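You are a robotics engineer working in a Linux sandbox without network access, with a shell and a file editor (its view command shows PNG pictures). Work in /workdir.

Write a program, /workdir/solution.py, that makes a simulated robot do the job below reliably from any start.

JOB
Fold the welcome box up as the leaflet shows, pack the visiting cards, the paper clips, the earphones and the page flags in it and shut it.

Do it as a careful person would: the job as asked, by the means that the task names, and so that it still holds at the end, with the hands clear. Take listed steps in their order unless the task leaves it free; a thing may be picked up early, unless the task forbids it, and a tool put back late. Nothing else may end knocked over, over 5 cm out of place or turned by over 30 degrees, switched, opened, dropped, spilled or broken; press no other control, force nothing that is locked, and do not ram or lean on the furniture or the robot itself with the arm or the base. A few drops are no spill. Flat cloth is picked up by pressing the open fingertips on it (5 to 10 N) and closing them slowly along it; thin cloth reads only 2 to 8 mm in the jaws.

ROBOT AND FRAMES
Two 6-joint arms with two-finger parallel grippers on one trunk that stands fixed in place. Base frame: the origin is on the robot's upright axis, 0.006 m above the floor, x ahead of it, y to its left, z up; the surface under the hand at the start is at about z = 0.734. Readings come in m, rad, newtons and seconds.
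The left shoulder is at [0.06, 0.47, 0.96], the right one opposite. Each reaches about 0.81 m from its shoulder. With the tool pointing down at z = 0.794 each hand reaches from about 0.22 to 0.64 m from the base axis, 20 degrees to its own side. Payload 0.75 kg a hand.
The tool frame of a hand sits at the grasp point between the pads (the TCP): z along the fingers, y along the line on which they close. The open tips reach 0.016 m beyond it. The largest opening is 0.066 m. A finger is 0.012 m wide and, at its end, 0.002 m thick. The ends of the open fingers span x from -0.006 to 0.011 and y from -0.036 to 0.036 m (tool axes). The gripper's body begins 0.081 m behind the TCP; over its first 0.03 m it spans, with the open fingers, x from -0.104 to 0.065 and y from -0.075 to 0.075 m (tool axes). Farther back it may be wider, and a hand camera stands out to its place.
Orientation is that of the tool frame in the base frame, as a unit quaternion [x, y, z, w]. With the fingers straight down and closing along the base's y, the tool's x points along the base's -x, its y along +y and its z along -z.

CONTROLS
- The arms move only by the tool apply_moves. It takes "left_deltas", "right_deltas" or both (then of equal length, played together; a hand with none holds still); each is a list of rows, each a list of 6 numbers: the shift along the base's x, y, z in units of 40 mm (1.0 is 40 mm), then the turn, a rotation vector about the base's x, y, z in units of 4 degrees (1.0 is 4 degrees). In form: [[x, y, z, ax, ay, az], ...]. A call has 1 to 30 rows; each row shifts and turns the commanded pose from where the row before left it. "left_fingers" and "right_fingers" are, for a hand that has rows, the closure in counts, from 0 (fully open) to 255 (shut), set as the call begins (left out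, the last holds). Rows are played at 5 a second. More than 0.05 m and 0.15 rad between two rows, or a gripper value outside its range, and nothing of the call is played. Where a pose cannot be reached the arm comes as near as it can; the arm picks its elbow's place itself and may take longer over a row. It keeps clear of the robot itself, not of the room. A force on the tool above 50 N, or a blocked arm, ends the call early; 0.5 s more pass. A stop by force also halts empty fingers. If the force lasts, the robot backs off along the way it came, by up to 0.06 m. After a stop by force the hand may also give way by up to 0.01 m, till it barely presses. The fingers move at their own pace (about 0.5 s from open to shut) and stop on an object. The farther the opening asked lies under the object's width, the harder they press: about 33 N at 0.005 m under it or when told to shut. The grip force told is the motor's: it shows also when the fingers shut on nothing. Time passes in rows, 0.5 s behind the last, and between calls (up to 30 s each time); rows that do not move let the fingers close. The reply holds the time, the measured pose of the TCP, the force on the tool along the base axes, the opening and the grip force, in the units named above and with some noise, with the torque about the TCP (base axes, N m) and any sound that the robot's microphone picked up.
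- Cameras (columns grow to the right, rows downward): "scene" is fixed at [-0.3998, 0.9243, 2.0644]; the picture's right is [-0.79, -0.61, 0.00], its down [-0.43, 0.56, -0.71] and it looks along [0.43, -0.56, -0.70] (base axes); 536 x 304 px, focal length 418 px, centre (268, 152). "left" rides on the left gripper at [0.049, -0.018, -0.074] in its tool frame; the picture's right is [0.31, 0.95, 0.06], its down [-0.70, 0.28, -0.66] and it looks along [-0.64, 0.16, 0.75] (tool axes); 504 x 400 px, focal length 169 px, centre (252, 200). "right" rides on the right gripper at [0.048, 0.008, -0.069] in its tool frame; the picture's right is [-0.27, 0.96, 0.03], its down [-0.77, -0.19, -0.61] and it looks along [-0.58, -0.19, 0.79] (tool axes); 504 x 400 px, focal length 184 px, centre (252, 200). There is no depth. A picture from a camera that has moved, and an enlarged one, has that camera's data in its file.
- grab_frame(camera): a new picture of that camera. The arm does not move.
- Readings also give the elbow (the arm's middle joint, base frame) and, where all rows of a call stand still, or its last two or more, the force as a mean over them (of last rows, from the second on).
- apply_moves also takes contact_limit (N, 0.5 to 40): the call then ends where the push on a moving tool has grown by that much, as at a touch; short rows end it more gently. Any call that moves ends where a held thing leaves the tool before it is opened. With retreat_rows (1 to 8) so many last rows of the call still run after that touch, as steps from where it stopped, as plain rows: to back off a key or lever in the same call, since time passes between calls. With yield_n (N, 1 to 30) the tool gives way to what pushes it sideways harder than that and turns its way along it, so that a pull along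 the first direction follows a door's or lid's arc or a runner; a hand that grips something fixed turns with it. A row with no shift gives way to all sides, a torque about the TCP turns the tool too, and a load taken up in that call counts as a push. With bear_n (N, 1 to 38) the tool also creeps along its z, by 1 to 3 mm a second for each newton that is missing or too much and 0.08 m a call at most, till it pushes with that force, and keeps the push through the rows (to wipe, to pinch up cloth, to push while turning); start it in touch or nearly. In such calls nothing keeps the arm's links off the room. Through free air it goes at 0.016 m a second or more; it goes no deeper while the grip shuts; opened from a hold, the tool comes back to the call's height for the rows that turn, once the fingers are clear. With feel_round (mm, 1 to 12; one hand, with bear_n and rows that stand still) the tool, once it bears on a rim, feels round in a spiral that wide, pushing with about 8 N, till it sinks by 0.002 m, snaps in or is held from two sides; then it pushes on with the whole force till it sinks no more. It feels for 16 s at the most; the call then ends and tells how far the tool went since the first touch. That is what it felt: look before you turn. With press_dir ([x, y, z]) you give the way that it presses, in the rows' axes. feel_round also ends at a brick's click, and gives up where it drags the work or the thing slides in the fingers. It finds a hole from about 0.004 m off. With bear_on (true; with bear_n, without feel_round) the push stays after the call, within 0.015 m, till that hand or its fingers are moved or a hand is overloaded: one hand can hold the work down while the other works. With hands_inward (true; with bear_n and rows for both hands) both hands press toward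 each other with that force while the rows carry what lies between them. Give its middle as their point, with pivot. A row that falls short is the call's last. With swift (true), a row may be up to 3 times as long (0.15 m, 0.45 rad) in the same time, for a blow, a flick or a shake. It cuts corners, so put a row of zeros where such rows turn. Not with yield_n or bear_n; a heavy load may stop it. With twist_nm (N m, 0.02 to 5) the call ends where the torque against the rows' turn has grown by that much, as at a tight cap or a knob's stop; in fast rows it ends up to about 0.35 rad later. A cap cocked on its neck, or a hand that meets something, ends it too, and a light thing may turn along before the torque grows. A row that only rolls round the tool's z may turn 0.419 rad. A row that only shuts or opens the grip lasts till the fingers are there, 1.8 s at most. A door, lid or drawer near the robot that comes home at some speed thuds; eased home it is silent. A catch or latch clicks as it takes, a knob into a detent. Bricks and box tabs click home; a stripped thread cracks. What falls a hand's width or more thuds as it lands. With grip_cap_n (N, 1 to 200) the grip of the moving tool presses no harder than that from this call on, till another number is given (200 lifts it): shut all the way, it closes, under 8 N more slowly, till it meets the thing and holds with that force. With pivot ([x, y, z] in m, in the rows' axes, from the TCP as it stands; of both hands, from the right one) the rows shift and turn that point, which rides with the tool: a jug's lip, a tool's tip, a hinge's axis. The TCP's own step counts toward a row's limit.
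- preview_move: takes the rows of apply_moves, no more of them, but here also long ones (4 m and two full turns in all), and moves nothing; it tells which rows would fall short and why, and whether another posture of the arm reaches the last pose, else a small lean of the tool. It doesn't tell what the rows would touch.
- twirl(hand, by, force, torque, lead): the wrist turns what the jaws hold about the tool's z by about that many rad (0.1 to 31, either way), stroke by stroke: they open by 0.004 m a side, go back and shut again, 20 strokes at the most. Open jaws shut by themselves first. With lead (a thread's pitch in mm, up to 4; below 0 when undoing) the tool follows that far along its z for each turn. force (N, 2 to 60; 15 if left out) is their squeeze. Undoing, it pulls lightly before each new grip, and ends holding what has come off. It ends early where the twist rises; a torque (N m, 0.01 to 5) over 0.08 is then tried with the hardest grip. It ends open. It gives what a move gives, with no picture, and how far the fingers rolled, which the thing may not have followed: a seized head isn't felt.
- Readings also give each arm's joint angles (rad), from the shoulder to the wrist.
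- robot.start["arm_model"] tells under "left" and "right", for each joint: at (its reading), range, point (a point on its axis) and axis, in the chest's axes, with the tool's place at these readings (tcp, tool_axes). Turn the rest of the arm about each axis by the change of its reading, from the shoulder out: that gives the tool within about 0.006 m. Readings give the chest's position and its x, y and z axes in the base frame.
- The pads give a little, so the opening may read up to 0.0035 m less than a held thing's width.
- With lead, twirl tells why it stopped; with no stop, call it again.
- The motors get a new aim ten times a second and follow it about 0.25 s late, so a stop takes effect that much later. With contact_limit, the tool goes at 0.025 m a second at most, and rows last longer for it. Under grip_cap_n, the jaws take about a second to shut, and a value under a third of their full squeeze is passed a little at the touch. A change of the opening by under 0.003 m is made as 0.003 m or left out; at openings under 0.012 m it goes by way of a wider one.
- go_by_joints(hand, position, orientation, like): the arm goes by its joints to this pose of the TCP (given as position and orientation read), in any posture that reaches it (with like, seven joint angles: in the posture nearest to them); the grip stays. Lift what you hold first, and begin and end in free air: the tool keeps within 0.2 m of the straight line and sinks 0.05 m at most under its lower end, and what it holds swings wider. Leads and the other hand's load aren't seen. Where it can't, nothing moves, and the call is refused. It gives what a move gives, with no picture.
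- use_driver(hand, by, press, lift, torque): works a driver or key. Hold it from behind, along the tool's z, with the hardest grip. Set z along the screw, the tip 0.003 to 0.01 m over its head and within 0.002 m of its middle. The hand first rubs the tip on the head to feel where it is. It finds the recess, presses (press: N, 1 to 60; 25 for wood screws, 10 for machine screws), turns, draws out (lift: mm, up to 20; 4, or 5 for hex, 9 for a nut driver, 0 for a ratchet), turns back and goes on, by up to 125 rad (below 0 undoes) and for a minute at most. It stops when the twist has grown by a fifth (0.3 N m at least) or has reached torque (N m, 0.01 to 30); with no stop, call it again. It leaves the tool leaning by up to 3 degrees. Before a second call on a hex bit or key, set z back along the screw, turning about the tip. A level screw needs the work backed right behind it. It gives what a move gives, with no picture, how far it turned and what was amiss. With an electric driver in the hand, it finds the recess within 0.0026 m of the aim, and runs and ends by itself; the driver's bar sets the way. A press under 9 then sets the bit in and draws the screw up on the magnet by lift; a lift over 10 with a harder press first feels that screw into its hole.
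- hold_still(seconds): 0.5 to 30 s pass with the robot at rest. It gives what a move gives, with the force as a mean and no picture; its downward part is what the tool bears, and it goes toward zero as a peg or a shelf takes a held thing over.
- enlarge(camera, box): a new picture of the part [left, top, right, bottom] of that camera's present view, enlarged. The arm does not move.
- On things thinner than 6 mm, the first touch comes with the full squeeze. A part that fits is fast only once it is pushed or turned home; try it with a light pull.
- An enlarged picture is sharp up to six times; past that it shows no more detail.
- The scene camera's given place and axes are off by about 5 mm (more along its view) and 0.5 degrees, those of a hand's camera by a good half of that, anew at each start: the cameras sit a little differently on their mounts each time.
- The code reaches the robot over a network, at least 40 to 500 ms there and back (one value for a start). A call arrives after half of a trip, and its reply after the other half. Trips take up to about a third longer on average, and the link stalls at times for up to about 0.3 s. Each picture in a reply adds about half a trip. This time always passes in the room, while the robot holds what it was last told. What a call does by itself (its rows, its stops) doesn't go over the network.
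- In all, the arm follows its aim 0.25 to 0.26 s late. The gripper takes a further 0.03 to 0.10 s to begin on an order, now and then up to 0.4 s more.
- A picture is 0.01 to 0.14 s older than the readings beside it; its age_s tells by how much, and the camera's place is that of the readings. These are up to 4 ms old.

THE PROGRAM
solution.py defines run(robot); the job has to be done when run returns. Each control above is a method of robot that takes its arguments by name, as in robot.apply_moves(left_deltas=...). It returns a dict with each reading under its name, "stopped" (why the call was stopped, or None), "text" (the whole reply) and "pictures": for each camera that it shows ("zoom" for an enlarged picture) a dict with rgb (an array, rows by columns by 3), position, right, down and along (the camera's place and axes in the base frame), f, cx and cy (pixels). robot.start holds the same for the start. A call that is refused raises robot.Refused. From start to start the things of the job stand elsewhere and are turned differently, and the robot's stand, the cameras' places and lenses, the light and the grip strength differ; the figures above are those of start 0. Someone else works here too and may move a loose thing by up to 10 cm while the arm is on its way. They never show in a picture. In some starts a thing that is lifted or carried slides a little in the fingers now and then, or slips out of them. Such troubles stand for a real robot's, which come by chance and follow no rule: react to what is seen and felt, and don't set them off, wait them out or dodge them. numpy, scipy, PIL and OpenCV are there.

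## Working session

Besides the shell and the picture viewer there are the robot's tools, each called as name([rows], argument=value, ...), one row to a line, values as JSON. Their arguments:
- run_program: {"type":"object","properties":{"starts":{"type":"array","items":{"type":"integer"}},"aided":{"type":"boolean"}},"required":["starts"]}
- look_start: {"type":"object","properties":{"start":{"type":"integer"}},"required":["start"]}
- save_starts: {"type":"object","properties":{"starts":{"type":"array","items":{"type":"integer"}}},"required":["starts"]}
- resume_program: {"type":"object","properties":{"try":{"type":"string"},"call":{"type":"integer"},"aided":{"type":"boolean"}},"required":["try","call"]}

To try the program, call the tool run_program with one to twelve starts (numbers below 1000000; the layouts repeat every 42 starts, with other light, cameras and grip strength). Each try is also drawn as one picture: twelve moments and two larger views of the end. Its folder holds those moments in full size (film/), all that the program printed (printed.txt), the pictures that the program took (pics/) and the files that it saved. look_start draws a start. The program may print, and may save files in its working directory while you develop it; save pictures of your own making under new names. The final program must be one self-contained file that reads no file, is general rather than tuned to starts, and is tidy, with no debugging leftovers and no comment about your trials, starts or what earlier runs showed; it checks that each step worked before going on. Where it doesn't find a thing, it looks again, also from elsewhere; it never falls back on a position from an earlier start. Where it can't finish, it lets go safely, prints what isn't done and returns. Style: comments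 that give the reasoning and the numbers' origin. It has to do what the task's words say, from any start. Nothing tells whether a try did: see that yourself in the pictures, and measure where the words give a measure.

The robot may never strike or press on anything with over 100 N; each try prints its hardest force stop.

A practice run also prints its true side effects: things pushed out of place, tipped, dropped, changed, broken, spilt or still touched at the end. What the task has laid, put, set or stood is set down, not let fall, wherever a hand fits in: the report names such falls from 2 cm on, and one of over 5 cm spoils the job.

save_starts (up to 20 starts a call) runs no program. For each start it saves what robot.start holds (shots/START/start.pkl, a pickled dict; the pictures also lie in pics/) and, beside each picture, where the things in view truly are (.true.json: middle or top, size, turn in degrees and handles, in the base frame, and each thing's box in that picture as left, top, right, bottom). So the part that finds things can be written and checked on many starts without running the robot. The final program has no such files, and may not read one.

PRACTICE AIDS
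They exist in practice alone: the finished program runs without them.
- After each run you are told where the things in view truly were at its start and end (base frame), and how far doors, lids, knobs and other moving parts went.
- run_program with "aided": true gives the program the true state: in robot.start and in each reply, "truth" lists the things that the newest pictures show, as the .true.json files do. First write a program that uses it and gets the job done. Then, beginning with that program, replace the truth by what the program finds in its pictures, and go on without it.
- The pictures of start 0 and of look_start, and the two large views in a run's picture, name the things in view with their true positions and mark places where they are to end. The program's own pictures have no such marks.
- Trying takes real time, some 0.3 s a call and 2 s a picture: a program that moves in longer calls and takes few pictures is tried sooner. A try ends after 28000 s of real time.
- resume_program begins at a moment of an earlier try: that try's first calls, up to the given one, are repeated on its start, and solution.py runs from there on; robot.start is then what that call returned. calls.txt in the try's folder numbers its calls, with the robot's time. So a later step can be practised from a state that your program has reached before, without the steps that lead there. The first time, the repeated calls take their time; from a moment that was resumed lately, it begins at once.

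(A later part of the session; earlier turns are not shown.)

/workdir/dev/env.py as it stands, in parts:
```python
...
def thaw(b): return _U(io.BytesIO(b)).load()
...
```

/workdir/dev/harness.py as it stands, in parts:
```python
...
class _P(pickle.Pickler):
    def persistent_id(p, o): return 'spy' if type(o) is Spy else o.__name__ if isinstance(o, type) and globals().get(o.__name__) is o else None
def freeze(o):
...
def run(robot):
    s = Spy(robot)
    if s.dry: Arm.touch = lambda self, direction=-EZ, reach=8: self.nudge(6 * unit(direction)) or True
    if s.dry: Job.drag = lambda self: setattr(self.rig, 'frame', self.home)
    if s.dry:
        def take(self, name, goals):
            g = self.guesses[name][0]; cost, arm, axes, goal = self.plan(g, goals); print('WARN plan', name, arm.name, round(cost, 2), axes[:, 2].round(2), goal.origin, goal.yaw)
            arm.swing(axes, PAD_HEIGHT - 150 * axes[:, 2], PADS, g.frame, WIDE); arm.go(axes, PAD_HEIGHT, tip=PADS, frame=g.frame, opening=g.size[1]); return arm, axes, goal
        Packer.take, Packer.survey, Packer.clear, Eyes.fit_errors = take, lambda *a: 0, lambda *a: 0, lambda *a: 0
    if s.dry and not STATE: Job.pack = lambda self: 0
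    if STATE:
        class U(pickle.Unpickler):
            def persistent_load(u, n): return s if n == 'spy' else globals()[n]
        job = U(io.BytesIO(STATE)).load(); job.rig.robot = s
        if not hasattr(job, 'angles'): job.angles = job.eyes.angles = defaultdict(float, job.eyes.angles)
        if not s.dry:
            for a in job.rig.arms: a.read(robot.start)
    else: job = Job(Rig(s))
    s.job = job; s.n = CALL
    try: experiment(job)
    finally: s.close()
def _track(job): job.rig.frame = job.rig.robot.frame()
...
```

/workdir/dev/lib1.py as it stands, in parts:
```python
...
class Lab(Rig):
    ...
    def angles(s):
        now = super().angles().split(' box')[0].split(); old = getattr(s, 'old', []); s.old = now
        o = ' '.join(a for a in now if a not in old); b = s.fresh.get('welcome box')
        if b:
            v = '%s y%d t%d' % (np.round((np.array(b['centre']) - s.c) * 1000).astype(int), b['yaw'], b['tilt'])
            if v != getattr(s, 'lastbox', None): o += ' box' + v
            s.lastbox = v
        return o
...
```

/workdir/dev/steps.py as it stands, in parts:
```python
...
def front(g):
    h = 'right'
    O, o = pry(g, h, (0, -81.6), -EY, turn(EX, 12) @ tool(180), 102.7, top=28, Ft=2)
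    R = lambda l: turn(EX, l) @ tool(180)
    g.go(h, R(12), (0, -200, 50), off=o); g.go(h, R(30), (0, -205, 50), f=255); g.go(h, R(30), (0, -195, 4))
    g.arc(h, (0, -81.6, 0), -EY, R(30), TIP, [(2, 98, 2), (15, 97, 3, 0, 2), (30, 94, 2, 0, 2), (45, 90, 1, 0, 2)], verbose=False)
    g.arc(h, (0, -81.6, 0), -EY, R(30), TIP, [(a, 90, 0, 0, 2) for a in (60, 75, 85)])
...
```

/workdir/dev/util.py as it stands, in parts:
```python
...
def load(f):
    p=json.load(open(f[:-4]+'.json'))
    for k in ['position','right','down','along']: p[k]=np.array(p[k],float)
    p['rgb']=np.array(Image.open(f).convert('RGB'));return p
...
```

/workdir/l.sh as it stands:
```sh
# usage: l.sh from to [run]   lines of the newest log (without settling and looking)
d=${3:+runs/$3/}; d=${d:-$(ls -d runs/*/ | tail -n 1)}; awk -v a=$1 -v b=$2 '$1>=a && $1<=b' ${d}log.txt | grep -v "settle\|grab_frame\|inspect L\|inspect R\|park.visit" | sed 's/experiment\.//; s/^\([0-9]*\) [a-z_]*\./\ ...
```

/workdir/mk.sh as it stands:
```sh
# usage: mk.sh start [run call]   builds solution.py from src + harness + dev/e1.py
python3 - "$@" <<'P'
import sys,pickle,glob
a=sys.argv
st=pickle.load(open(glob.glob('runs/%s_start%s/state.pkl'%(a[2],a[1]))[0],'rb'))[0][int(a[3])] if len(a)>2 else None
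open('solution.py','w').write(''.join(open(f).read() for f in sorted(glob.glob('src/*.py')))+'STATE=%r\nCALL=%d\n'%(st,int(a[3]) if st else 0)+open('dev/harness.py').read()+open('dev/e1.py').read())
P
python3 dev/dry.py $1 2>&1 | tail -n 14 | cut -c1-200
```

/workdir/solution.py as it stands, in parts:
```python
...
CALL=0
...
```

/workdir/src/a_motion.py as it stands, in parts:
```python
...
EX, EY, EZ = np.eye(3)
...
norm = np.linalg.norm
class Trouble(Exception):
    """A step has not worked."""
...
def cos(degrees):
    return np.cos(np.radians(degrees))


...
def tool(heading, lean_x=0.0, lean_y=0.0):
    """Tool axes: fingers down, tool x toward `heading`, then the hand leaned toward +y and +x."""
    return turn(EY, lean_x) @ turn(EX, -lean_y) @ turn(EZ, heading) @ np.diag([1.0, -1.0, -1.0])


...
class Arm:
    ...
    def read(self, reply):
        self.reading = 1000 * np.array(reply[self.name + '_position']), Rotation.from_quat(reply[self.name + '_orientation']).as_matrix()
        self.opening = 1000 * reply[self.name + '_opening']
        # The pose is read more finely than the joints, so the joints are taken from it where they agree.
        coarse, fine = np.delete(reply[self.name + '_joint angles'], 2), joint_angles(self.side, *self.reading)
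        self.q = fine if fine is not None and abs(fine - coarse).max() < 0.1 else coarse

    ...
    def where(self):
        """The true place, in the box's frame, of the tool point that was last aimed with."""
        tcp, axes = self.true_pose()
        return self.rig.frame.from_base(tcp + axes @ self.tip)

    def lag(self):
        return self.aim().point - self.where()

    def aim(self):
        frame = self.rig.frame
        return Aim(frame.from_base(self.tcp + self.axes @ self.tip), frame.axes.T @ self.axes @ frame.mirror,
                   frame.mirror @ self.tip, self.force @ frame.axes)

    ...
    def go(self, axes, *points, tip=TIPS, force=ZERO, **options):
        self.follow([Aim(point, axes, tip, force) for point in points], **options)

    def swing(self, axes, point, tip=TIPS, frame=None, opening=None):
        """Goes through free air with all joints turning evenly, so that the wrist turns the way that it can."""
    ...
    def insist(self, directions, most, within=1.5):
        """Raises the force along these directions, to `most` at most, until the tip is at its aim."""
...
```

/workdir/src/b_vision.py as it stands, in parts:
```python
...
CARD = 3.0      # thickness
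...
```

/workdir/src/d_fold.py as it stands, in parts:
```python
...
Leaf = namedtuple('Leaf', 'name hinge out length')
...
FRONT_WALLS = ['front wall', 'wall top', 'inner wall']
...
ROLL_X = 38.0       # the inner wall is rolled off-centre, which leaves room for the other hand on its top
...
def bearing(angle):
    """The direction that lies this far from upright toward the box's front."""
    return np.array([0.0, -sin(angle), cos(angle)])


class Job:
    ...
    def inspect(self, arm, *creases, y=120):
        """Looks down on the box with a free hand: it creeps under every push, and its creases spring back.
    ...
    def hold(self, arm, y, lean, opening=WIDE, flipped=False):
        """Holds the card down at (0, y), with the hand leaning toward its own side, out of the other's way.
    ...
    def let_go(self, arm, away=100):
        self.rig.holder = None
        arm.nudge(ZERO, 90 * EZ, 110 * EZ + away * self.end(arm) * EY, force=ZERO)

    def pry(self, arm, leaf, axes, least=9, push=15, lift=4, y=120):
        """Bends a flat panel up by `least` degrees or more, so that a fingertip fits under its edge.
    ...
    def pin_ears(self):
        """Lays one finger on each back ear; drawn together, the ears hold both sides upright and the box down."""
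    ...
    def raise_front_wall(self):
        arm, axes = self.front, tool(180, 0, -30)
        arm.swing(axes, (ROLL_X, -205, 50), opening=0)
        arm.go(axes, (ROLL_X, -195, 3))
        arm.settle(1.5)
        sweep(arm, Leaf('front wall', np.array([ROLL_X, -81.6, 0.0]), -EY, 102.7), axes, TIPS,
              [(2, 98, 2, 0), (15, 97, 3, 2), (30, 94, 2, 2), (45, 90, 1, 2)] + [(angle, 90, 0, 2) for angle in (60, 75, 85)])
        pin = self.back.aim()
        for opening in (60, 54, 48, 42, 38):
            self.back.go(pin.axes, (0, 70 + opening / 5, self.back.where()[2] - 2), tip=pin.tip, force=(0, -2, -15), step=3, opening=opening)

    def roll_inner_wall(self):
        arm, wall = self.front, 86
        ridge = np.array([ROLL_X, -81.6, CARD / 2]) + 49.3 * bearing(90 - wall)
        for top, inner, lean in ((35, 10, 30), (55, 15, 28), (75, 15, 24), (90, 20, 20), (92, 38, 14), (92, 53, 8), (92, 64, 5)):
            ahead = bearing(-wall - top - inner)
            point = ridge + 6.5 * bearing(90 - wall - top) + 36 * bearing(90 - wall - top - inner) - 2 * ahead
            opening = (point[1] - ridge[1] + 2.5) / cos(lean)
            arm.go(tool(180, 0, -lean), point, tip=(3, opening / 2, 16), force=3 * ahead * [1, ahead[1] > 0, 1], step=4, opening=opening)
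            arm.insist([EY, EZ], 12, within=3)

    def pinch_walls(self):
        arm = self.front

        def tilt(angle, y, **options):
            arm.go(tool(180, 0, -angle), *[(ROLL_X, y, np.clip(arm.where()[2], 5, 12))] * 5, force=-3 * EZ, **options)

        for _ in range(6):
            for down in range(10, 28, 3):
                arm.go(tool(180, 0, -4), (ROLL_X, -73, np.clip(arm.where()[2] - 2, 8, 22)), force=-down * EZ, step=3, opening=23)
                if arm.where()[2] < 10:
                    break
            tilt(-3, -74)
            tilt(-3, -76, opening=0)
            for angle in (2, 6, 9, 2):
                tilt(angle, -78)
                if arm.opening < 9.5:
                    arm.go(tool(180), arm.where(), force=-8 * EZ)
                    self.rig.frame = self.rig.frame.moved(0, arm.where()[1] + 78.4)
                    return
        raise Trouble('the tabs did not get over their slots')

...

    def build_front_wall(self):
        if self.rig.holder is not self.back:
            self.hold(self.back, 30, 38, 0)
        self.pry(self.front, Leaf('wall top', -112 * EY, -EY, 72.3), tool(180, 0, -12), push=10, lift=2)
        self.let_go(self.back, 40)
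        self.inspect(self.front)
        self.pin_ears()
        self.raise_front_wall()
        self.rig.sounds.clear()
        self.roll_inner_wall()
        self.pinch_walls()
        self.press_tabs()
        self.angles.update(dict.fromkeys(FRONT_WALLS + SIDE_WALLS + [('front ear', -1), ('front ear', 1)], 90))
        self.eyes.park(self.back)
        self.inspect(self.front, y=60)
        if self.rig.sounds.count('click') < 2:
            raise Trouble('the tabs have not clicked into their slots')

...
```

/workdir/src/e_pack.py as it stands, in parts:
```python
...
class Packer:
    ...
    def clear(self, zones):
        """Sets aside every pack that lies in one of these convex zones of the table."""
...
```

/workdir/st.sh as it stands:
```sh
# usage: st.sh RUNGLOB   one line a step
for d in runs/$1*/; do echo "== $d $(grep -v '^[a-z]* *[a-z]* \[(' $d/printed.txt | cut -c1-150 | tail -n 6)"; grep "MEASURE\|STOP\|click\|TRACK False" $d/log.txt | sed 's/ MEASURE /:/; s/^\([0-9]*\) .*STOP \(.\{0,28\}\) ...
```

```bash
cd /workdir; du -sh runs/06[0-2]*/state.pkl; ls -la runs/062*/solution.py; dmesg 2>&1 | grep -i "out of memory\|killed process" | tail -n 5 | cut -c1-200; du -sh runs; sh st.sh 063; sh l.sh 225 310 063_start16 | cut -c1-130 | sed 's/ F[-0-9,]* / /' | grep -v "touch\|let_go"
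```

```text
2.9G	runs/060_start14/state.pkl
3.0G	runs/061_start14/state.pkl
2.2G	runs/062_start14/state.pkl
-rw-r--r-- 1 agent agent 33101238 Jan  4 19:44 runs/062_start14/solution.py
20G	runs
== runs/063_start0/ 

== runs/063_start16/ 
102:LS=12/14 116:RS=30/28 141:LS=76/78 156:RS=80/79 167:LS=72/74 167:LB=78/78 178:RS=76/75 178:RB=80/78 200:LS=74/74 200:LF=76/77 212:RS=74/76 212:RF=78/78 226:WT=16/12 
== runs/063_start2/ 
140:RS=12/12 156:LS=28/27 182:RS=78/79 
== runs/063_start5/ 

226 TRACK True err 4,2,-0.0 at 407,-0,-1 t511
226 MEASURE WT=16/12
231 TRACK True err 4,1,-0.1 at 406,0,-1 t520
232 pin_ears L 1,84,109.5 e1,0,-0 w65.6 box-4,-1,0 
233 pin_ears L 0,85,66.5 e0,1,0 
235 pin_ears L 0,84,48.6 e0,0,1 f0,-2,-8 LS76 RS75 LB80 RB80 box-3,-1,0 
236 raise_front_wall R 40,-207,50.1 e2,-2,0 w0.0 RB81 
237 raise_front_wall R 39,-195,3.3 e1,0,0 
240 raise_front_wall R 39,-106,89.5 e1,-16,-0 f0,2,0 LS77 LB81 RB83 FW51 WT31 IW18 BW2 box-2,0,1 tilt2 
241 raise_front_wall R 39,-90,91.8 e1,0,2 f0,2,0 LF82 RF81 FW63 WT30 IW16 BW1 box-2,0,1 tilt1 
242 raise_front_wall L 2,82,46.5 e2,0,0 f0,-2,-15 w58.4 LS79 RS77 LF83 RF82 LB82 FW64 WT26 IW14 box-1,3,1 tilt1 
243 raise_front_wall L 2,81,44.6 e2,0,0 f0,-2,-15 w52.4 LS83 RS80 LF85 RF84 LB83 RB84 FW65 box-1,3,1 
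244 raise_front_wall L 2,81,42.1 e2,1,-1 f0,-2,-15 w46.0 LS86 RS84 LF86 RF85 LB84 RB85 
245 raise_front_wall L 2,79,39.6 e2,0,-0 f0,-2,-15 w39.6 LS89 RS87 LF88 RF87 LB87 RB87 
246 raise_front_wall L 2,78,39.6 e2,0,2 f0,-2,-15 w39.2 LS90 LB88 RB88 
247 roll_inner_wall R 37,-55,89.9 e-1,5,5 f0,2,-2 w32.0 LF89 RF88 LB89 RB89 FW78 WT36 IW20 
248 insist R 37,-55,87.1 e-1,5,2 f0,1,-4 FW76 WT40 
249 insist R 37,-58,84.7 e-1,2,-0 f0,-2,-4 FW71 WT47 IW21 
250 roll_inner_wall R 37,-45,76.1 e-1,3,5 f0,1,-3 w44.4 FW76 WT58 IW17 
251 insist R 37,-45,76.2 e-1,3,5 f0,1,-6 FW77 WT59 IW16 
252 insist R 37,-45,75.8 e-1,3,5 f0,1,-9 FW76 WT61 IW15 
253 insist R 37,-46,75.2 e-1,2,4 f0,1,-11 FW75 WT65 IW13 
254 insist R 37,-46,75.1 e-1,2,4 f0,1,-12 LB90 IW12 
255 roll_inner_wall R 37,-36,74.7 e-1,7,17 f0,0,-3 w48.0 FW79 WT76 IW8 
256 insist R 37,-33,74.7 e-1,10,17 f0,1,-6 RF89 FW83 
257 insist R 37,-33,74.6 e-1,10,17 f0,1,-9 
258 insist R 37,-33,73.7 e-1,10,16 f0,1,-12 RB90 WT83 
259 roll_inner_wall R 37,-29,71.0 e-1,14,28 f0,0,-3 w47.6 RS88 RF94 FW86 WT84 IW7 
260 insist R 37,-29,70.9 e-1,15,28 f0,1,-6 LF90 RF95 FW88 
261 insist R 37,-28,70.9 e-1,16,28 f0,1,-9 RF96 
262 insist R 37,-28,70.8 e-1,16,28 f0,1,-12 FW89 
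263 insist R 37,-28,70.8 e-1,16,28 f0,1,-12 WT85 
264 roll_inner_wall R 37,-31,64.0 e-1,17,33 f0,0,-2 w39.6 RS89 RF98 FW90 WT86 IW6 
265 insist R 37,-31,63.8 e-1,17,32 f0,0,-5 FW91 
266 insist R 37,-31,63.7 e-1,17,32 f0,1,-8 WT87 
267 insist R 37,-31,63.5 e-1,17,32 f0,1,-11 WT90 IW5 
268 insist R 37,-31,63.3 e-1,17,32 f0,1,-12 RS90 WT92 
269 roll_inner_wall R 37,-36,57.7 e-1,18,33 f0,0,-2 w32.8 LS91 RS91 RF97 WT96 
270 insist R 37,-36,57.5 e-1,18,33 f0,0,-5 
271 insist R 37,-36,57.5 e-1,18,33 f0,1,-8 RF96 WT97 
272 insist R 37,-36,57.4 e-1,18,33 f0,1,-11 
273 insist R 37,-36,57.4 e-1,18,33 f0,1,-12 
274 roll_inner_wall R 37,-42,54.8 e-1,18,35 f0,0,-1 w27.2 
275 insist R 37,-42,54.7 e-1,18,35 f0,0,-4 
276 insist R 37,-42,54.8 e-1,18,35 f0,1,-7 
277 insist R 37,-42,54.8 e-1,18,35 f0,1,-10 RF95 
278 insist R 37,-42,54.7 e-1,18,35 f0,1,-12 
279 pinch_walls R 38,-57,52.3 e0,16,30 f0,0,-10 w23.2 RF94 
280 pinch_walls R 38,-57,52.3 e0,16,30 f0,0,-13 w23.2 RF92 
281 pinch_walls R 38,-57,52.3 e0,16,30 f0,0,-16 w23.2 RF91 WT98 
282 pinch_walls R 38,-57,52.3 e0,16,30 f0,0,-19 w23.2 RF90 LB89 
283 pinch_walls R 38,-57,52.4 e0,16,30 f0,0,-22 w23.2 
284 pinch_walls R 38,-57,52.3 e0,16,30 f0,0,-25 w23.2 
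285 tilt R 38,-56,51.0 e0,18,39 f0,0,-3 box0,3,1 
286 tilt R 44,-65,50.6 e6,11,39 f0,0,-3 w0.0 LB92 RB97 WT97 box2,7,2 
287 tilt R 44,-65,50.7 e6,13,39 f0,0,-3 
288 pinch_walls R 44,-66,51.5 e0,-1,1 f0,0,-8 FW90 WT93 
290 press_tabs L -68,-73,54.3 e-4,3,-5 w0.0 
296 press L -65,-76,47.6 e0,1,-3 f0,0,-15 LS90 RS90 FW91 WT97 IW18 
297 press_tabs R 44,-76,51.0 e-1,2,0 w13.2 IW19 box5,-9,0 
298 press_tabs R 44,-76,49.4 e0,2,-1 w0.0 WT98 box5,-9,1 
299 press L -65,-75,45.6 e0,0,-1 f0,0,-19 WT99 IW23 
300 press_tabs R 43,-77,49.7 e-1,1,-1 w12.8 LB77 WT98 IW25 box7,-11,-2 
301 press_tabs R 43,-77,49.8 e-1,1,-1 w0.0 WT99 
302 press L -66,-73,42.0 e0,2,-3 f0,0,-23 IW33 
303 press_tabs R 43,-76,49.8 e-2,1,-1 w12.8 FW90 WT97 IW35 
304 press_tabs R 43,-77,49.8 e-2,1,-1 w0.0 WT98 IW34 
305 press L -66,-73,42.0 e0,0,0 f0,0,-20 
306 press_tabs 
308 release_wall R 43,-77,50.8 e-1,1,0 w36.0 FW84 WT83 box8,-31,-1 
```

```bash
cd /workdir && python3 - <<'E'
p='dev/harness.py'; s=open(p).read()
s=s.replace("return 'spy' if type(o) is Spy else o.__name__","return 'spy' if type(o) is Spy else 'ZERO' if type(o) is View else o.__name__")
s=s.replace("    s.job = job; s.n = CALL\n","    s.job = job; s.n = CALL\n    if not s.dry: getattr(sys.stdout, 'reconfigure', dict)(line_buffering=True)\n")
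open(p,'w').write(s)

p='src/d_fold.py'; s=open(p).read()
a=s.index("        pin = self.back.aim()\n"); b=s.index("    def pinch_walls(")
s=s[:a]+'''
    def roll_inner_wall(self):
        """One finger holds the front wall up from outside while the other turns the inner wall over the ears."""
        arm, wall, pin = self.front, 86, self.back.aim()
        for opening in (60, 54, 48, 42, 38):
            self.back.go(pin.axes, (0, 70 + opening / 5, self.back.where()[2] - 2), tip=pin.tip, force=(0, -2, -15), step=3, opening=opening)
        ridge = np.array([ROLL_X, -81.6, CARD / 2]) + 49.3 * bearing(90 - wall)
        # The bends of the two top creases, the hand's lean, and the outer finger's distance from the upright wall.
        # That finger comes down well outside, because the wall may still lean out by 35 degrees.
        for top, inner, lean, gap in ((20, 5, 48, 30), (35, 10, 46, 17), (55, 15, 38, 2.5), (75, 15, 26, 2.5),
                                      (90, 20, 20, 2.5), (92, 38, 14, 2.5), (92, 53, 8, 2.5), (92, 64, 5, 2.5)):
            ahead = bearing(-wall - top - inner)
            point = ridge + 6.5 * bearing(90 - wall - top) + 36 * bearing(90 - wall - top - inner) - 2 * ahead
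            opening = (point[1] - ridge[1] + gap) / cos(lean)
            arm.go(tool(180, 0, -lean), point, tip=(3, opening / 2, 16), force=3 * ahead * [1, ahead[1] > 0, 1], step=4, opening=opening)
            if not arm.insist([EY, EZ], 12, within=3) and norm(arm.lag()) > 16:
                raise Trouble('the inner wall has jammed')

'''+s[b:]
s=s.replace("                if arm.opening < 9.5:\n","                if 6 < arm.opening < 9.5:\n")
a=s.index("    def build_front_wall("); b=s.index("        self.roll_inner_wall()\n")
s=s[:a]+'''    def build_front_wall(self):
        flat = self.angles['front wall'] < 25
        if flat:
            if self.rig.holder is not self.back:
                self.hold(self.back, 30, 38, 0)
            self.pry(self.front, Leaf('wall top', -112 * EY, -EY, 72.3), tool(180, 0, -12), push=10, lift=2)
            self.let_go(self.back, 40)
            self.inspect(self.front)
        self.front.swing(tool(180, 0, -48), (ROLL_X, -185, 85))
        self.pin_ears()
        if flat:
            self.raise_front_wall()
        else:
            self.front.go(tool(180, 0, -48), (ROLL_X, -165, 52), (ROLL_X, -98, 52), step=6)
        self.angles.update(dict.fromkeys(FRONT_WALLS, 45))       # as they would rest if let go
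        self.rig.sounds.clear()
'''+s[b:]
open(p,'w').write(s)
E
# slim down the oversized snapshots that my harness wrote
cat > /tmp/slim.py <<'E'
exec(open('dev/env.py').read())
import os
class P(pickle.Pickler):
    def persistent_id(p,o): return 'ZERO' if type(o) is View else o.__name__ if isinstance(o,type) and globals().get(o.__name__) is o else None
def slim(b):
    o=io.BytesIO();P(o).dump(thaw(b));return o.getvalue()
f=sys.argv[1];S,A=pickle.load(open(f,'rb'))
for k in S: S[k]=slim(S[k])
for r in A: r['job']=slim(r['job'])
pickle.dump((S,A),open(f,'wb'))
E
du -sm runs/*/state.pkl | awk '$1>200'; for f in $(du -sm runs/*/state.pkl | awk '$1>200{print $2}'); do python3 /tmp/slim.py $f; done; du -sh runs
sh mk.sh 2
```

```text
2016	runs/051_start14/state.pkl
582	runs/053_start14/state.pkl
1095	runs/054_start14/state.pkl
208	runs/055_start14/state.pkl
1524	runs/056_start14/state.pkl
1898	runs/057_start14/state.pkl
1732	runs/058_start14/state.pkl
1400	runs/059_start14/state.pkl
2937	runs/060_start14/state.pkl
3020	runs/061_start14/state.pkl
2155	runs/062_start14/state.pkl
968M	runs
WARN 96 fold_sides.fold hands 8 table 15 platform 95 [0, -52, 3] [-64, 55, 32]
```

run_program(starts=[2,16,0,5], aided=true)

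```text
start 2: the program ran to its end; ended at 942 s after 462 calls; force stops 0; side effects: none; picture: runs/064_start2/film.png
truly, at the start (base frame, m): welcome box middle [0.438, -0.068, 0.74], turned 163.0 degrees; visiting cards middle [0.3, -0.51, 0.749], turned -170.0 degrees; welcome box inside top [0.437, -0.069, 0.741], turned 163.0 degrees; paper clips middle [0.506, -0.385, 0.748], turned 129.0 degrees; earphones middle [0.575, 0.241, 0.749], turned -27.0 degrees; page flags middle [0.601, 0.379, 0.747], turned -44.0 degrees; welcome box right front ear middle [0.364, 0.068, 0.74], turned to -0.0 degrees (shut 90.0, open 0.0); welcome box right side middle [0.332, -0.034, 0.74], turned to 0.0 degrees (shut 90.0, open 0.0); welcome box lid middle [0.376, -0.265, 0.74], turned to 0.0 degrees (shut 90.0, open 0.0); welcome box left lid wing middle [0.471, -0.299, 0.74], turned to 0.0 degrees (shut 90.0, open 0.0); welcome box front wall middle [0.47, 0.034, 0.74], turned to -0.0 degrees (shut 90.0, open 0.0); welcome box wall top middle [0.478, 0.06, 0.74], turned to -0.0 degrees (shut 90.0, open 0.0); welcome box back wall middle [0.406, -0.169, 0.74], turned to -0.0 degrees (shut 90.0, open 0.0); welcome box inner wall middle [0.486, 0.087, 0.74], turned to 0.0 degrees (shut 90.0, open 0.0); welcome box left back ear middle [0.512, -0.202, 0.74], turned to 0.0 degrees (shut 90.0, open 0.0); welcome box lid flap middle [0.347, -0.357, 0.74], turned to 0.0 degrees (shut 90.0, open 0.0)
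truly, at the end (base frame, m): welcome box middle [0.39, -0.053, 0.74], turned 175.0 degrees; visiting cards middle [0.3, -0.51, 0.749], turned -170.0 degrees; welcome box inside top [0.39, -0.055, 0.741], turned 175.0 degrees; paper clips middle [0.592, -0.434, 0.748], turned -91.0 degrees; earphones middle [0.575, 0.241, 0.749], turned -27.0 degrees; page flags middle [0.601, 0.379, 0.747], turned -44.0 degrees; fuse carrier middle [0.399, 0.501, 0.759], turned -58.0 degrees; welcome box lid flap middle [0.362, -0.355, 0.74], turned to 0.0 degrees (shut 90.0, open 0.0); fuse block middle [0.399, 0.501, 0.748], turned -58.0 degrees; fuse module middle [0.495, 0.511, 0.756], turned -121.0 degrees; welcome box lid middle [0.371, -0.259, 0.74], turned to 0.0 degrees (shut 90.0, open 0.0); welcome box left lid wing middle [0.471, -0.272, 0.74], turned to 0.0 degrees (shut 90.0, open 0.0); welcome box right lid wing middle [0.27, -0.253, 0.74], turned to 0.0 degrees (shut 90.0, open 0.0); mains module middle [0.607, 0.497, 0.756], turned -74.0 degrees; welcome box left back ear middle [0.451, -0.142, 0.772], turned to 79.6 degrees (shut 90.0, open 0.0); welcome box back wall middle [0.38, -0.159, 0.74], turned to -0.0 degrees (shut 90.0, open 0.0)
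truly, parts that move: welcome box right front ear turns from 90 (shut) to 0 (open) degrees: -0 at the start, -7.2 to 129.7 on the way, 76.4 at the end; welcome box right side turns from 90 (shut) to 0 (open) degrees: 0 at the start, 0 to 132.6 on the way, 78.9 at the end; welcome box lid turns from 90 (shut) to 0 (open) degrees: 0 at the start, 0 to 0 on the way, 0 at the end; welcome box left lid wing turns from 90 (shut) to 0 (open) degrees: 0 at the start, 0 to 0 on the way, 0 at the end; welcome box front wall turns from 90 (shut) to 0 (open) degrees: -0 at the start, -0 to 63.5 on the way, 18.2 at the end; welcome box wall top turns from 90 (shut) to 0 (open) degrees: -0 at the start, -0 to 66.7 on the way, 37.7 at the end; welcome box back wall turns from 90 (shut) to 0 (open) degrees: -0 at the start, -1.1 to 2.4 on the way, -0 at the end; welcome box inner wall turns from 90 (shut) to 0 (open) degrees: 0 at the start, 0 to 39.5 on the way, 18.9 at the end
Trouble: the tabs have not clicked into their slots
Trouble: the tabs did not get over their slots
Not done: fold the front wall and lock its tabs; fold the back wall up; fold the lid's wings and flap; stand the lid up; pack the four things; shut the lid

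start 16: the program ran to its end; ended at 686 s after 321 calls; force stops 0; side effects: none; picture: runs/064_start16/film.png
truly, at the start (base frame, m): welcome box middle [0.366, -0.017, 0.749], turned -2.0 degrees; visiting cards middle [0.567, 0.383, 0.758], turned -18.0 degrees; welcome box inside top [0.366, -0.015, 0.751], turned -2.0 degrees; paper clips middle [0.58, -0.365, 0.757], turned 79.0 degrees; earphones middle [0.421, -0.372, 0.759], turned 132.0 degrees; page flags middle [0.61, 0.256, 0.756], turned 101.0 degrees; welcome box back wall middle [0.371, 0.089, 0.749], turned to -0.0 degrees (shut 90.0, open 0.0); welcome box left back ear middle [0.26, 0.093, 0.749], turned to 0.0 degrees (shut 90.0, open 0.0); welcome box lid middle [0.375, 0.19, 0.749], turned to 0.0 degrees (shut 90.0, open 0.0); welcome box left lid wing middle [0.274, 0.197, 0.749], turned to 0.0 degrees (shut 90.0, open 0.0); welcome box left side middle [0.255, -0.013, 0.749], turned to 0.0 degrees (shut 90.0, open 0.0); welcome box right back ear middle [0.482, 0.084, 0.749], turned to 0.0 degrees (shut 90.0, open 0.0); welcome box right lid wing middle [0.476, 0.189, 0.749], turned to 0.0 degrees (shut 90.0, open 0.0); welcome box lid flap middle [0.379, 0.286, 0.749], turned to 0.0 degrees (shut 90.0, open 0.0); welcome box inner wall middle [0.36, -0.179, 0.749], turned to 0.0 degrees (shut 90.0, open 0.0); welcome box wall top middle [0.361, -0.151, 0.749], turned to -0.0 degrees (shut 90.0, open 0.0)
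truly, at the end (base frame, m): welcome box middle [0.405, 0.083, 0.749], turned -1.0 degrees; visiting cards middle [0.567, 0.383, 0.758], turned -18.0 degrees; welcome box inside top [0.405, 0.085, 0.751], turned -1.0 degrees; paper clips middle [0.58, -0.365, 0.757], turned 79.0 degrees; earphones middle [0.421, -0.372, 0.759], turned 132.0 degrees; page flags middle [0.61, 0.256, 0.756], turned 101.0 degrees; welcome box lid flap middle [0.409, 0.387, 0.749], turned to 0.1 degrees (shut 90.0, open 0.0); welcome box lid middle [0.408, 0.29, 0.749], turned to 0.0 degrees (shut 90.0, open 0.0); fuse module middle [0.5, 0.489, 0.766], turned -39.0 degrees; welcome box left lid wing middle [0.307, 0.295, 0.749], turned to 0.0 degrees (shut 90.0, open 0.0); fuse block middle [0.403, 0.545, 0.758], turned -79.0 degrees; welcome box right lid wing middle [0.509, 0.292, 0.749], turned to 0.0 degrees (shut 90.0, open 0.0); welcome box left back ear middle [0.34, 0.168, 0.779], turned to 77.3 degrees (shut 90.0, open 0.0); welcome box back wall middle [0.407, 0.189, 0.749], turned to -0.0 degrees (shut 90.0, open 0.0); mains module middle [0.598, 0.483, 0.766], turned -121.0 degrees; end block middle [0.44, 0.622, 0.763], turned -36.0 degrees
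truly, parts that move: welcome box back wall turns from 90 (shut) to 0 (open) degrees: -0 at the start, -0.4 to 3.2 on the way, -0 at the end; welcome box left back ear turns from 90 (shut) to 0 (open) degrees: 0 at the start, 0 to 130.9 on the way, 77.3 at the end; welcome box lid turns from 90 (shut) to 0 (open) degrees: 0 at the start, 0 to 0.1 on the way, 0 at the end; welcome box left lid wing turns from 90 (shut) to 0 (open) degrees: 0 at the start, 0 to 0 on the way, 0 at the end; welcome box left side turns from 90 (shut) to 0 (open) degrees: 0 at the start, 0 to 132 on the way, 76.8 at the end; welcome box right back ear turns from 90 (shut) to 0 (open) degrees: 0 at the start, 0 to 131.8 on the way, 77.9 at the end; welcome box right lid wing turns from 90 (shut) to 0 (open) degrees: 0 at the start, 0 to 0 on the way, 0 at the end; welcome box lid flap turns from 90 (shut) to 0 (open) degrees: 0 at the start, 0 to 0.1 on the way, 0.1 at the end
Trouble: the tabs have not clicked into their slots
Trouble: the right arm cannot reach that far
Not done: fold the front wall and lock its tabs; fold the back wall up; fold the lid's wings and flap; stand the lid up; pack the four things; shut the lid

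start 0: the program ran to its end; ended at 430 s after 221 calls; force stops 0; side effects: none; picture: runs/064_start0/film.png
truly, at the start (base frame, m): welcome box middle [0.337, -0.112, 0.735], turned -9.0 degrees; visiting cards middle [0.523, 0.282, 0.744], turned 97.0 degrees; welcome box inside top [0.337, -0.11, 0.736], turned -9.0 degrees; paper clips middle [0.379, 0.316, 0.743], turned -16.0 degrees; earphones middle [0.54, -0.362, 0.744], turned 134.0 degrees; page flags middle [0.365, -0.359, 0.743], turned -128.0 degrees; welcome box lid middle [0.371, 0.093, 0.735], turned to 0.0 degrees (shut 90.0, open 0.0); welcome box left lid wing middle [0.272, 0.112, 0.735], turned to 0.0 degrees (shut 90.0, open 0.0); welcome box lid flap middle [0.387, 0.188, 0.735], turned to 0.0 degrees (shut 90.0, open 0.0); welcome box back wall middle [0.354, -0.007, 0.735], turned to -0.0 degrees (shut 90.0, open 0.0); welcome box left back ear middle [0.245, 0.011, 0.735], turned to 0.0 degrees (shut 90.0, open 0.0); welcome box right lid wing middle [0.471, 0.079, 0.735], turned to 0.0 degrees (shut 90.0, open 0.0); welcome box right back ear middle [0.464, -0.026, 0.735], turned to 0.0 degrees (shut 90.0, open 0.0); welcome box left side middle [0.227, -0.093, 0.735], turned to -0.0 degrees (shut 90.0, open 0.0); welcome box right front ear middle [0.429, -0.236, 0.735], turned to -0.0 degrees (shut 90.0, open 0.0); welcome box inner wall middle [0.31, -0.271, 0.735], turned to 0.0 degrees (shut 90.0, open 0.0)
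truly, at the end (base frame, m): welcome box middle [0.337, -0.112, 0.735], turned -9.0 degrees; visiting cards middle [0.523, 0.282, 0.744], turned 97.0 degrees; welcome box inside top [0.337, -0.11, 0.736], turned -9.0 degrees; paper clips middle [0.379, 0.316, 0.743], turned -16.0 degrees; earphones middle [0.54, -0.362, 0.744], turned 134.0 degrees; page flags middle [0.365, -0.359, 0.743], turned -128.0 degrees; fuse carrier middle [0.35, 0.465, 0.754], turned -39.0 degrees; fuse block middle [0.35, 0.465, 0.743], turned -39.0 degrees; fuse module middle [0.452, 0.533, 0.751], turned -136.0 degrees; welcome box inner wall middle [0.31, -0.271, 0.735], turned to 0.0 degrees (shut 90.0, open 0.0); welcome box right front ear middle [0.429, -0.236, 0.735], turned to -0.0 degrees (shut 90.0, open 0.0); welcome box wall top middle [0.315, -0.244, 0.735], turned to -0.0 degrees (shut 90.0, open 0.0); welcome box front wall middle [0.319, -0.217, 0.735], turned to -0.0 degrees (shut 90.0, open 0.0); mains module middle [0.596, 0.487, 0.751], turned -62.0 degrees; welcome box lid flap middle [0.387, 0.188, 0.735], turned to 0.0 degrees (shut 90.0, open 0.0); end block middle [0.402, 0.654, 0.749], turned -145.0 degrees
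truly, parts that move: welcome box lid turns from 90 (shut) to 0 (open) degrees: 0 at the start, 0 to 0 on the way, 0 at the end; welcome box left lid wing turns from 90 (shut) to 0 (open) degrees: 0 at the start, 0 to 0 on the way, 0 at the end; welcome box lid flap turns from 90 (shut) to 0 (open) degrees: 0 at the start, 0 to 0 on the way, 0 at the end; welcome box back wall turns from 90 (shut) to 0 (open) degrees: -0 at the start, -0 to -0 on the way, -0 at the end; welcome box left back ear turns from 90 (shut) to 0 (open) degrees: 0 at the start, 0 to 0 on the way, 0 at the end; welcome box right lid wing turns from 90 (shut) to 0 (open) degrees: 0 at the start, 0 to 0 on the way, 0 at the end; welcome box right back ear turns from 90 (shut) to 0 (open) degrees: 0 at the start, 0 to 0 on the way, 0 at the end; welcome box left side turns from 90 (shut) to 0 (open) degrees: -0 at the start, -0 to -0 on the way, -0 at the end
Trouble: the visiting cards could not be picked up
Trouble: the visiting cards could not be picked up
Not done: make room for it; slide it to the work place; fold the sides up; fold the ears in; fold the front wall and lock its tabs; fold the back wall up; fold the lid's wings and flap; stand the lid up; pack the four things; shut the lid

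start 5: the program ran to its end; ended at 971 s after 481 calls; force stops 0; side effects: none; picture: runs/064_start5/film.png
truly, at the start (base frame, m): welcome box middle [0.331, -0.079, 0.738], turned 9.0 degrees; visiting cards middle [0.397, 0.296, 0.746], turned -75.0 degrees; welcome box inside top [0.331, -0.078, 0.739], turned 9.0 degrees; paper clips middle [0.385, 0.443, 0.746], turned 97.0 degrees; earphones middle [0.391, -0.354, 0.748], turned -80.0 degrees; page flags middle [0.495, -0.264, 0.746], turned 5.0 degrees; welcome box right lid wing middle [0.397, 0.145, 0.738], turned to 0.0 degrees (shut 90.0, open 0.0); welcome box lid middle [0.298, 0.125, 0.738], turned to 0.0 degrees (shut 90.0, open 0.0); welcome box lid flap middle [0.283, 0.221, 0.738], turned to 0.0 degrees (shut 90.0, open 0.0); welcome box right back ear middle [0.424, 0.043, 0.738], turned to 0.0 degrees (shut 90.0, open 0.0); welcome box front wall middle [0.348, -0.184, 0.738], turned to -0.0 degrees (shut 90.0, open 0.0); welcome box back wall middle [0.314, 0.026, 0.738], turned to -0.0 degrees (shut 90.0, open 0.0); welcome box wall top middle [0.352, -0.212, 0.738], turned to -0.0 degrees (shut 90.0, open 0.0); welcome box left side middle [0.221, -0.097, 0.738], turned to -0.0 degrees (shut 90.0, open 0.0); welcome box left front ear middle [0.238, -0.203, 0.738], turned to -0.0 degrees (shut 90.0, open 0.0); welcome box inner wall middle [0.357, -0.239, 0.738], turned to 0.0 degrees (shut 90.0, open 0.0)
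truly, at the end (base frame, m): welcome box middle [0.41, 0.013, 0.738], turned 2.0 degrees; visiting cards middle [0.556, 0.368, 0.746], turned 179.0 degrees; welcome box inside top [0.41, 0.014, 0.739], turned 2.0 degrees; paper clips middle [0.385, 0.443, 0.746], turned 97.0 degrees; earphones middle [0.392, -0.358, 0.748], turned -80.0 degrees; page flags middle [0.491, -0.351, 0.746], turned 90.0 degrees; welcome box lid flap middle [0.401, 0.316, 0.738], turned to 0.0 degrees (shut 90.0, open 0.0); mains module middle [0.504, 0.476, 0.754], turned -74.0 degrees; fuse module middle [0.329, 0.583, 0.754], turned -46.0 degrees; welcome box lid middle [0.404, 0.22, 0.738], turned to -0.0 degrees (shut 90.0, open 0.0); fuse block middle [0.223, 0.512, 0.746], turned -49.0 degrees; welcome box left lid wing middle [0.303, 0.22, 0.738], turned to 0.1 degrees (shut 90.0, open 0.0); welcome box right lid wing middle [0.505, 0.226, 0.738], turned to 0.0 degrees (shut 90.0, open 0.0); mains module middle [0.393, 0.645, 0.754], turned -105.0 degrees; end block middle [0.25, 0.623, 0.751], turned -122.0 degrees; welcome box back wall middle [0.407, 0.119, 0.738], turned to 0.0 degrees (shut 90.0, open 0.0)
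truly, parts that move: welcome box right lid wing turns from 90 (shut) to 0 (open) degrees: 0 at the start, 0 to 0 on the way, 0 at the end; welcome box lid turns from 90 (shut) to 0 (open) degrees: 0 at the start, -0.2 to 0 on the way, -0 at the end; welcome box lid flap turns from 90 (shut) to 0 (open) degrees: 0 at the start, 0 to 0 on the way, 0 at the end; welcome box right back ear turns from 90 (shut) to 0 (open) degrees: 0 at the start, -0.5 to 131.7 on the way, 78.2 at the end; welcome box front wall turns from 90 (shut) to 0 (open) degrees: -0 at the start, -0 to 90.6 on the way, 89.6 at the end; welcome box back wall turns from 90 (shut) to 0 (open) degrees: -0 at the start, -0.7 to 2.5 on the way, 0 at the end; welcome box wall top turns from 90 (shut) to 0 (open) degrees: -0 at the start, -0 to 84.3 on the way, 75.2 at the end; welcome box left side turns from 90 (shut) to 0 (open) degrees: -0 at the start, -0 to 131.3 on the way, 3.9 at the end
Trouble: the tabs have not clicked into their slots
Trouble: the tabs have not clicked into their slots
Not done: fold the front wall and lock its tabs; fold the back wall up; fold the lid's wings and flap; stand the lid up; pack the four things; shut the lid
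```

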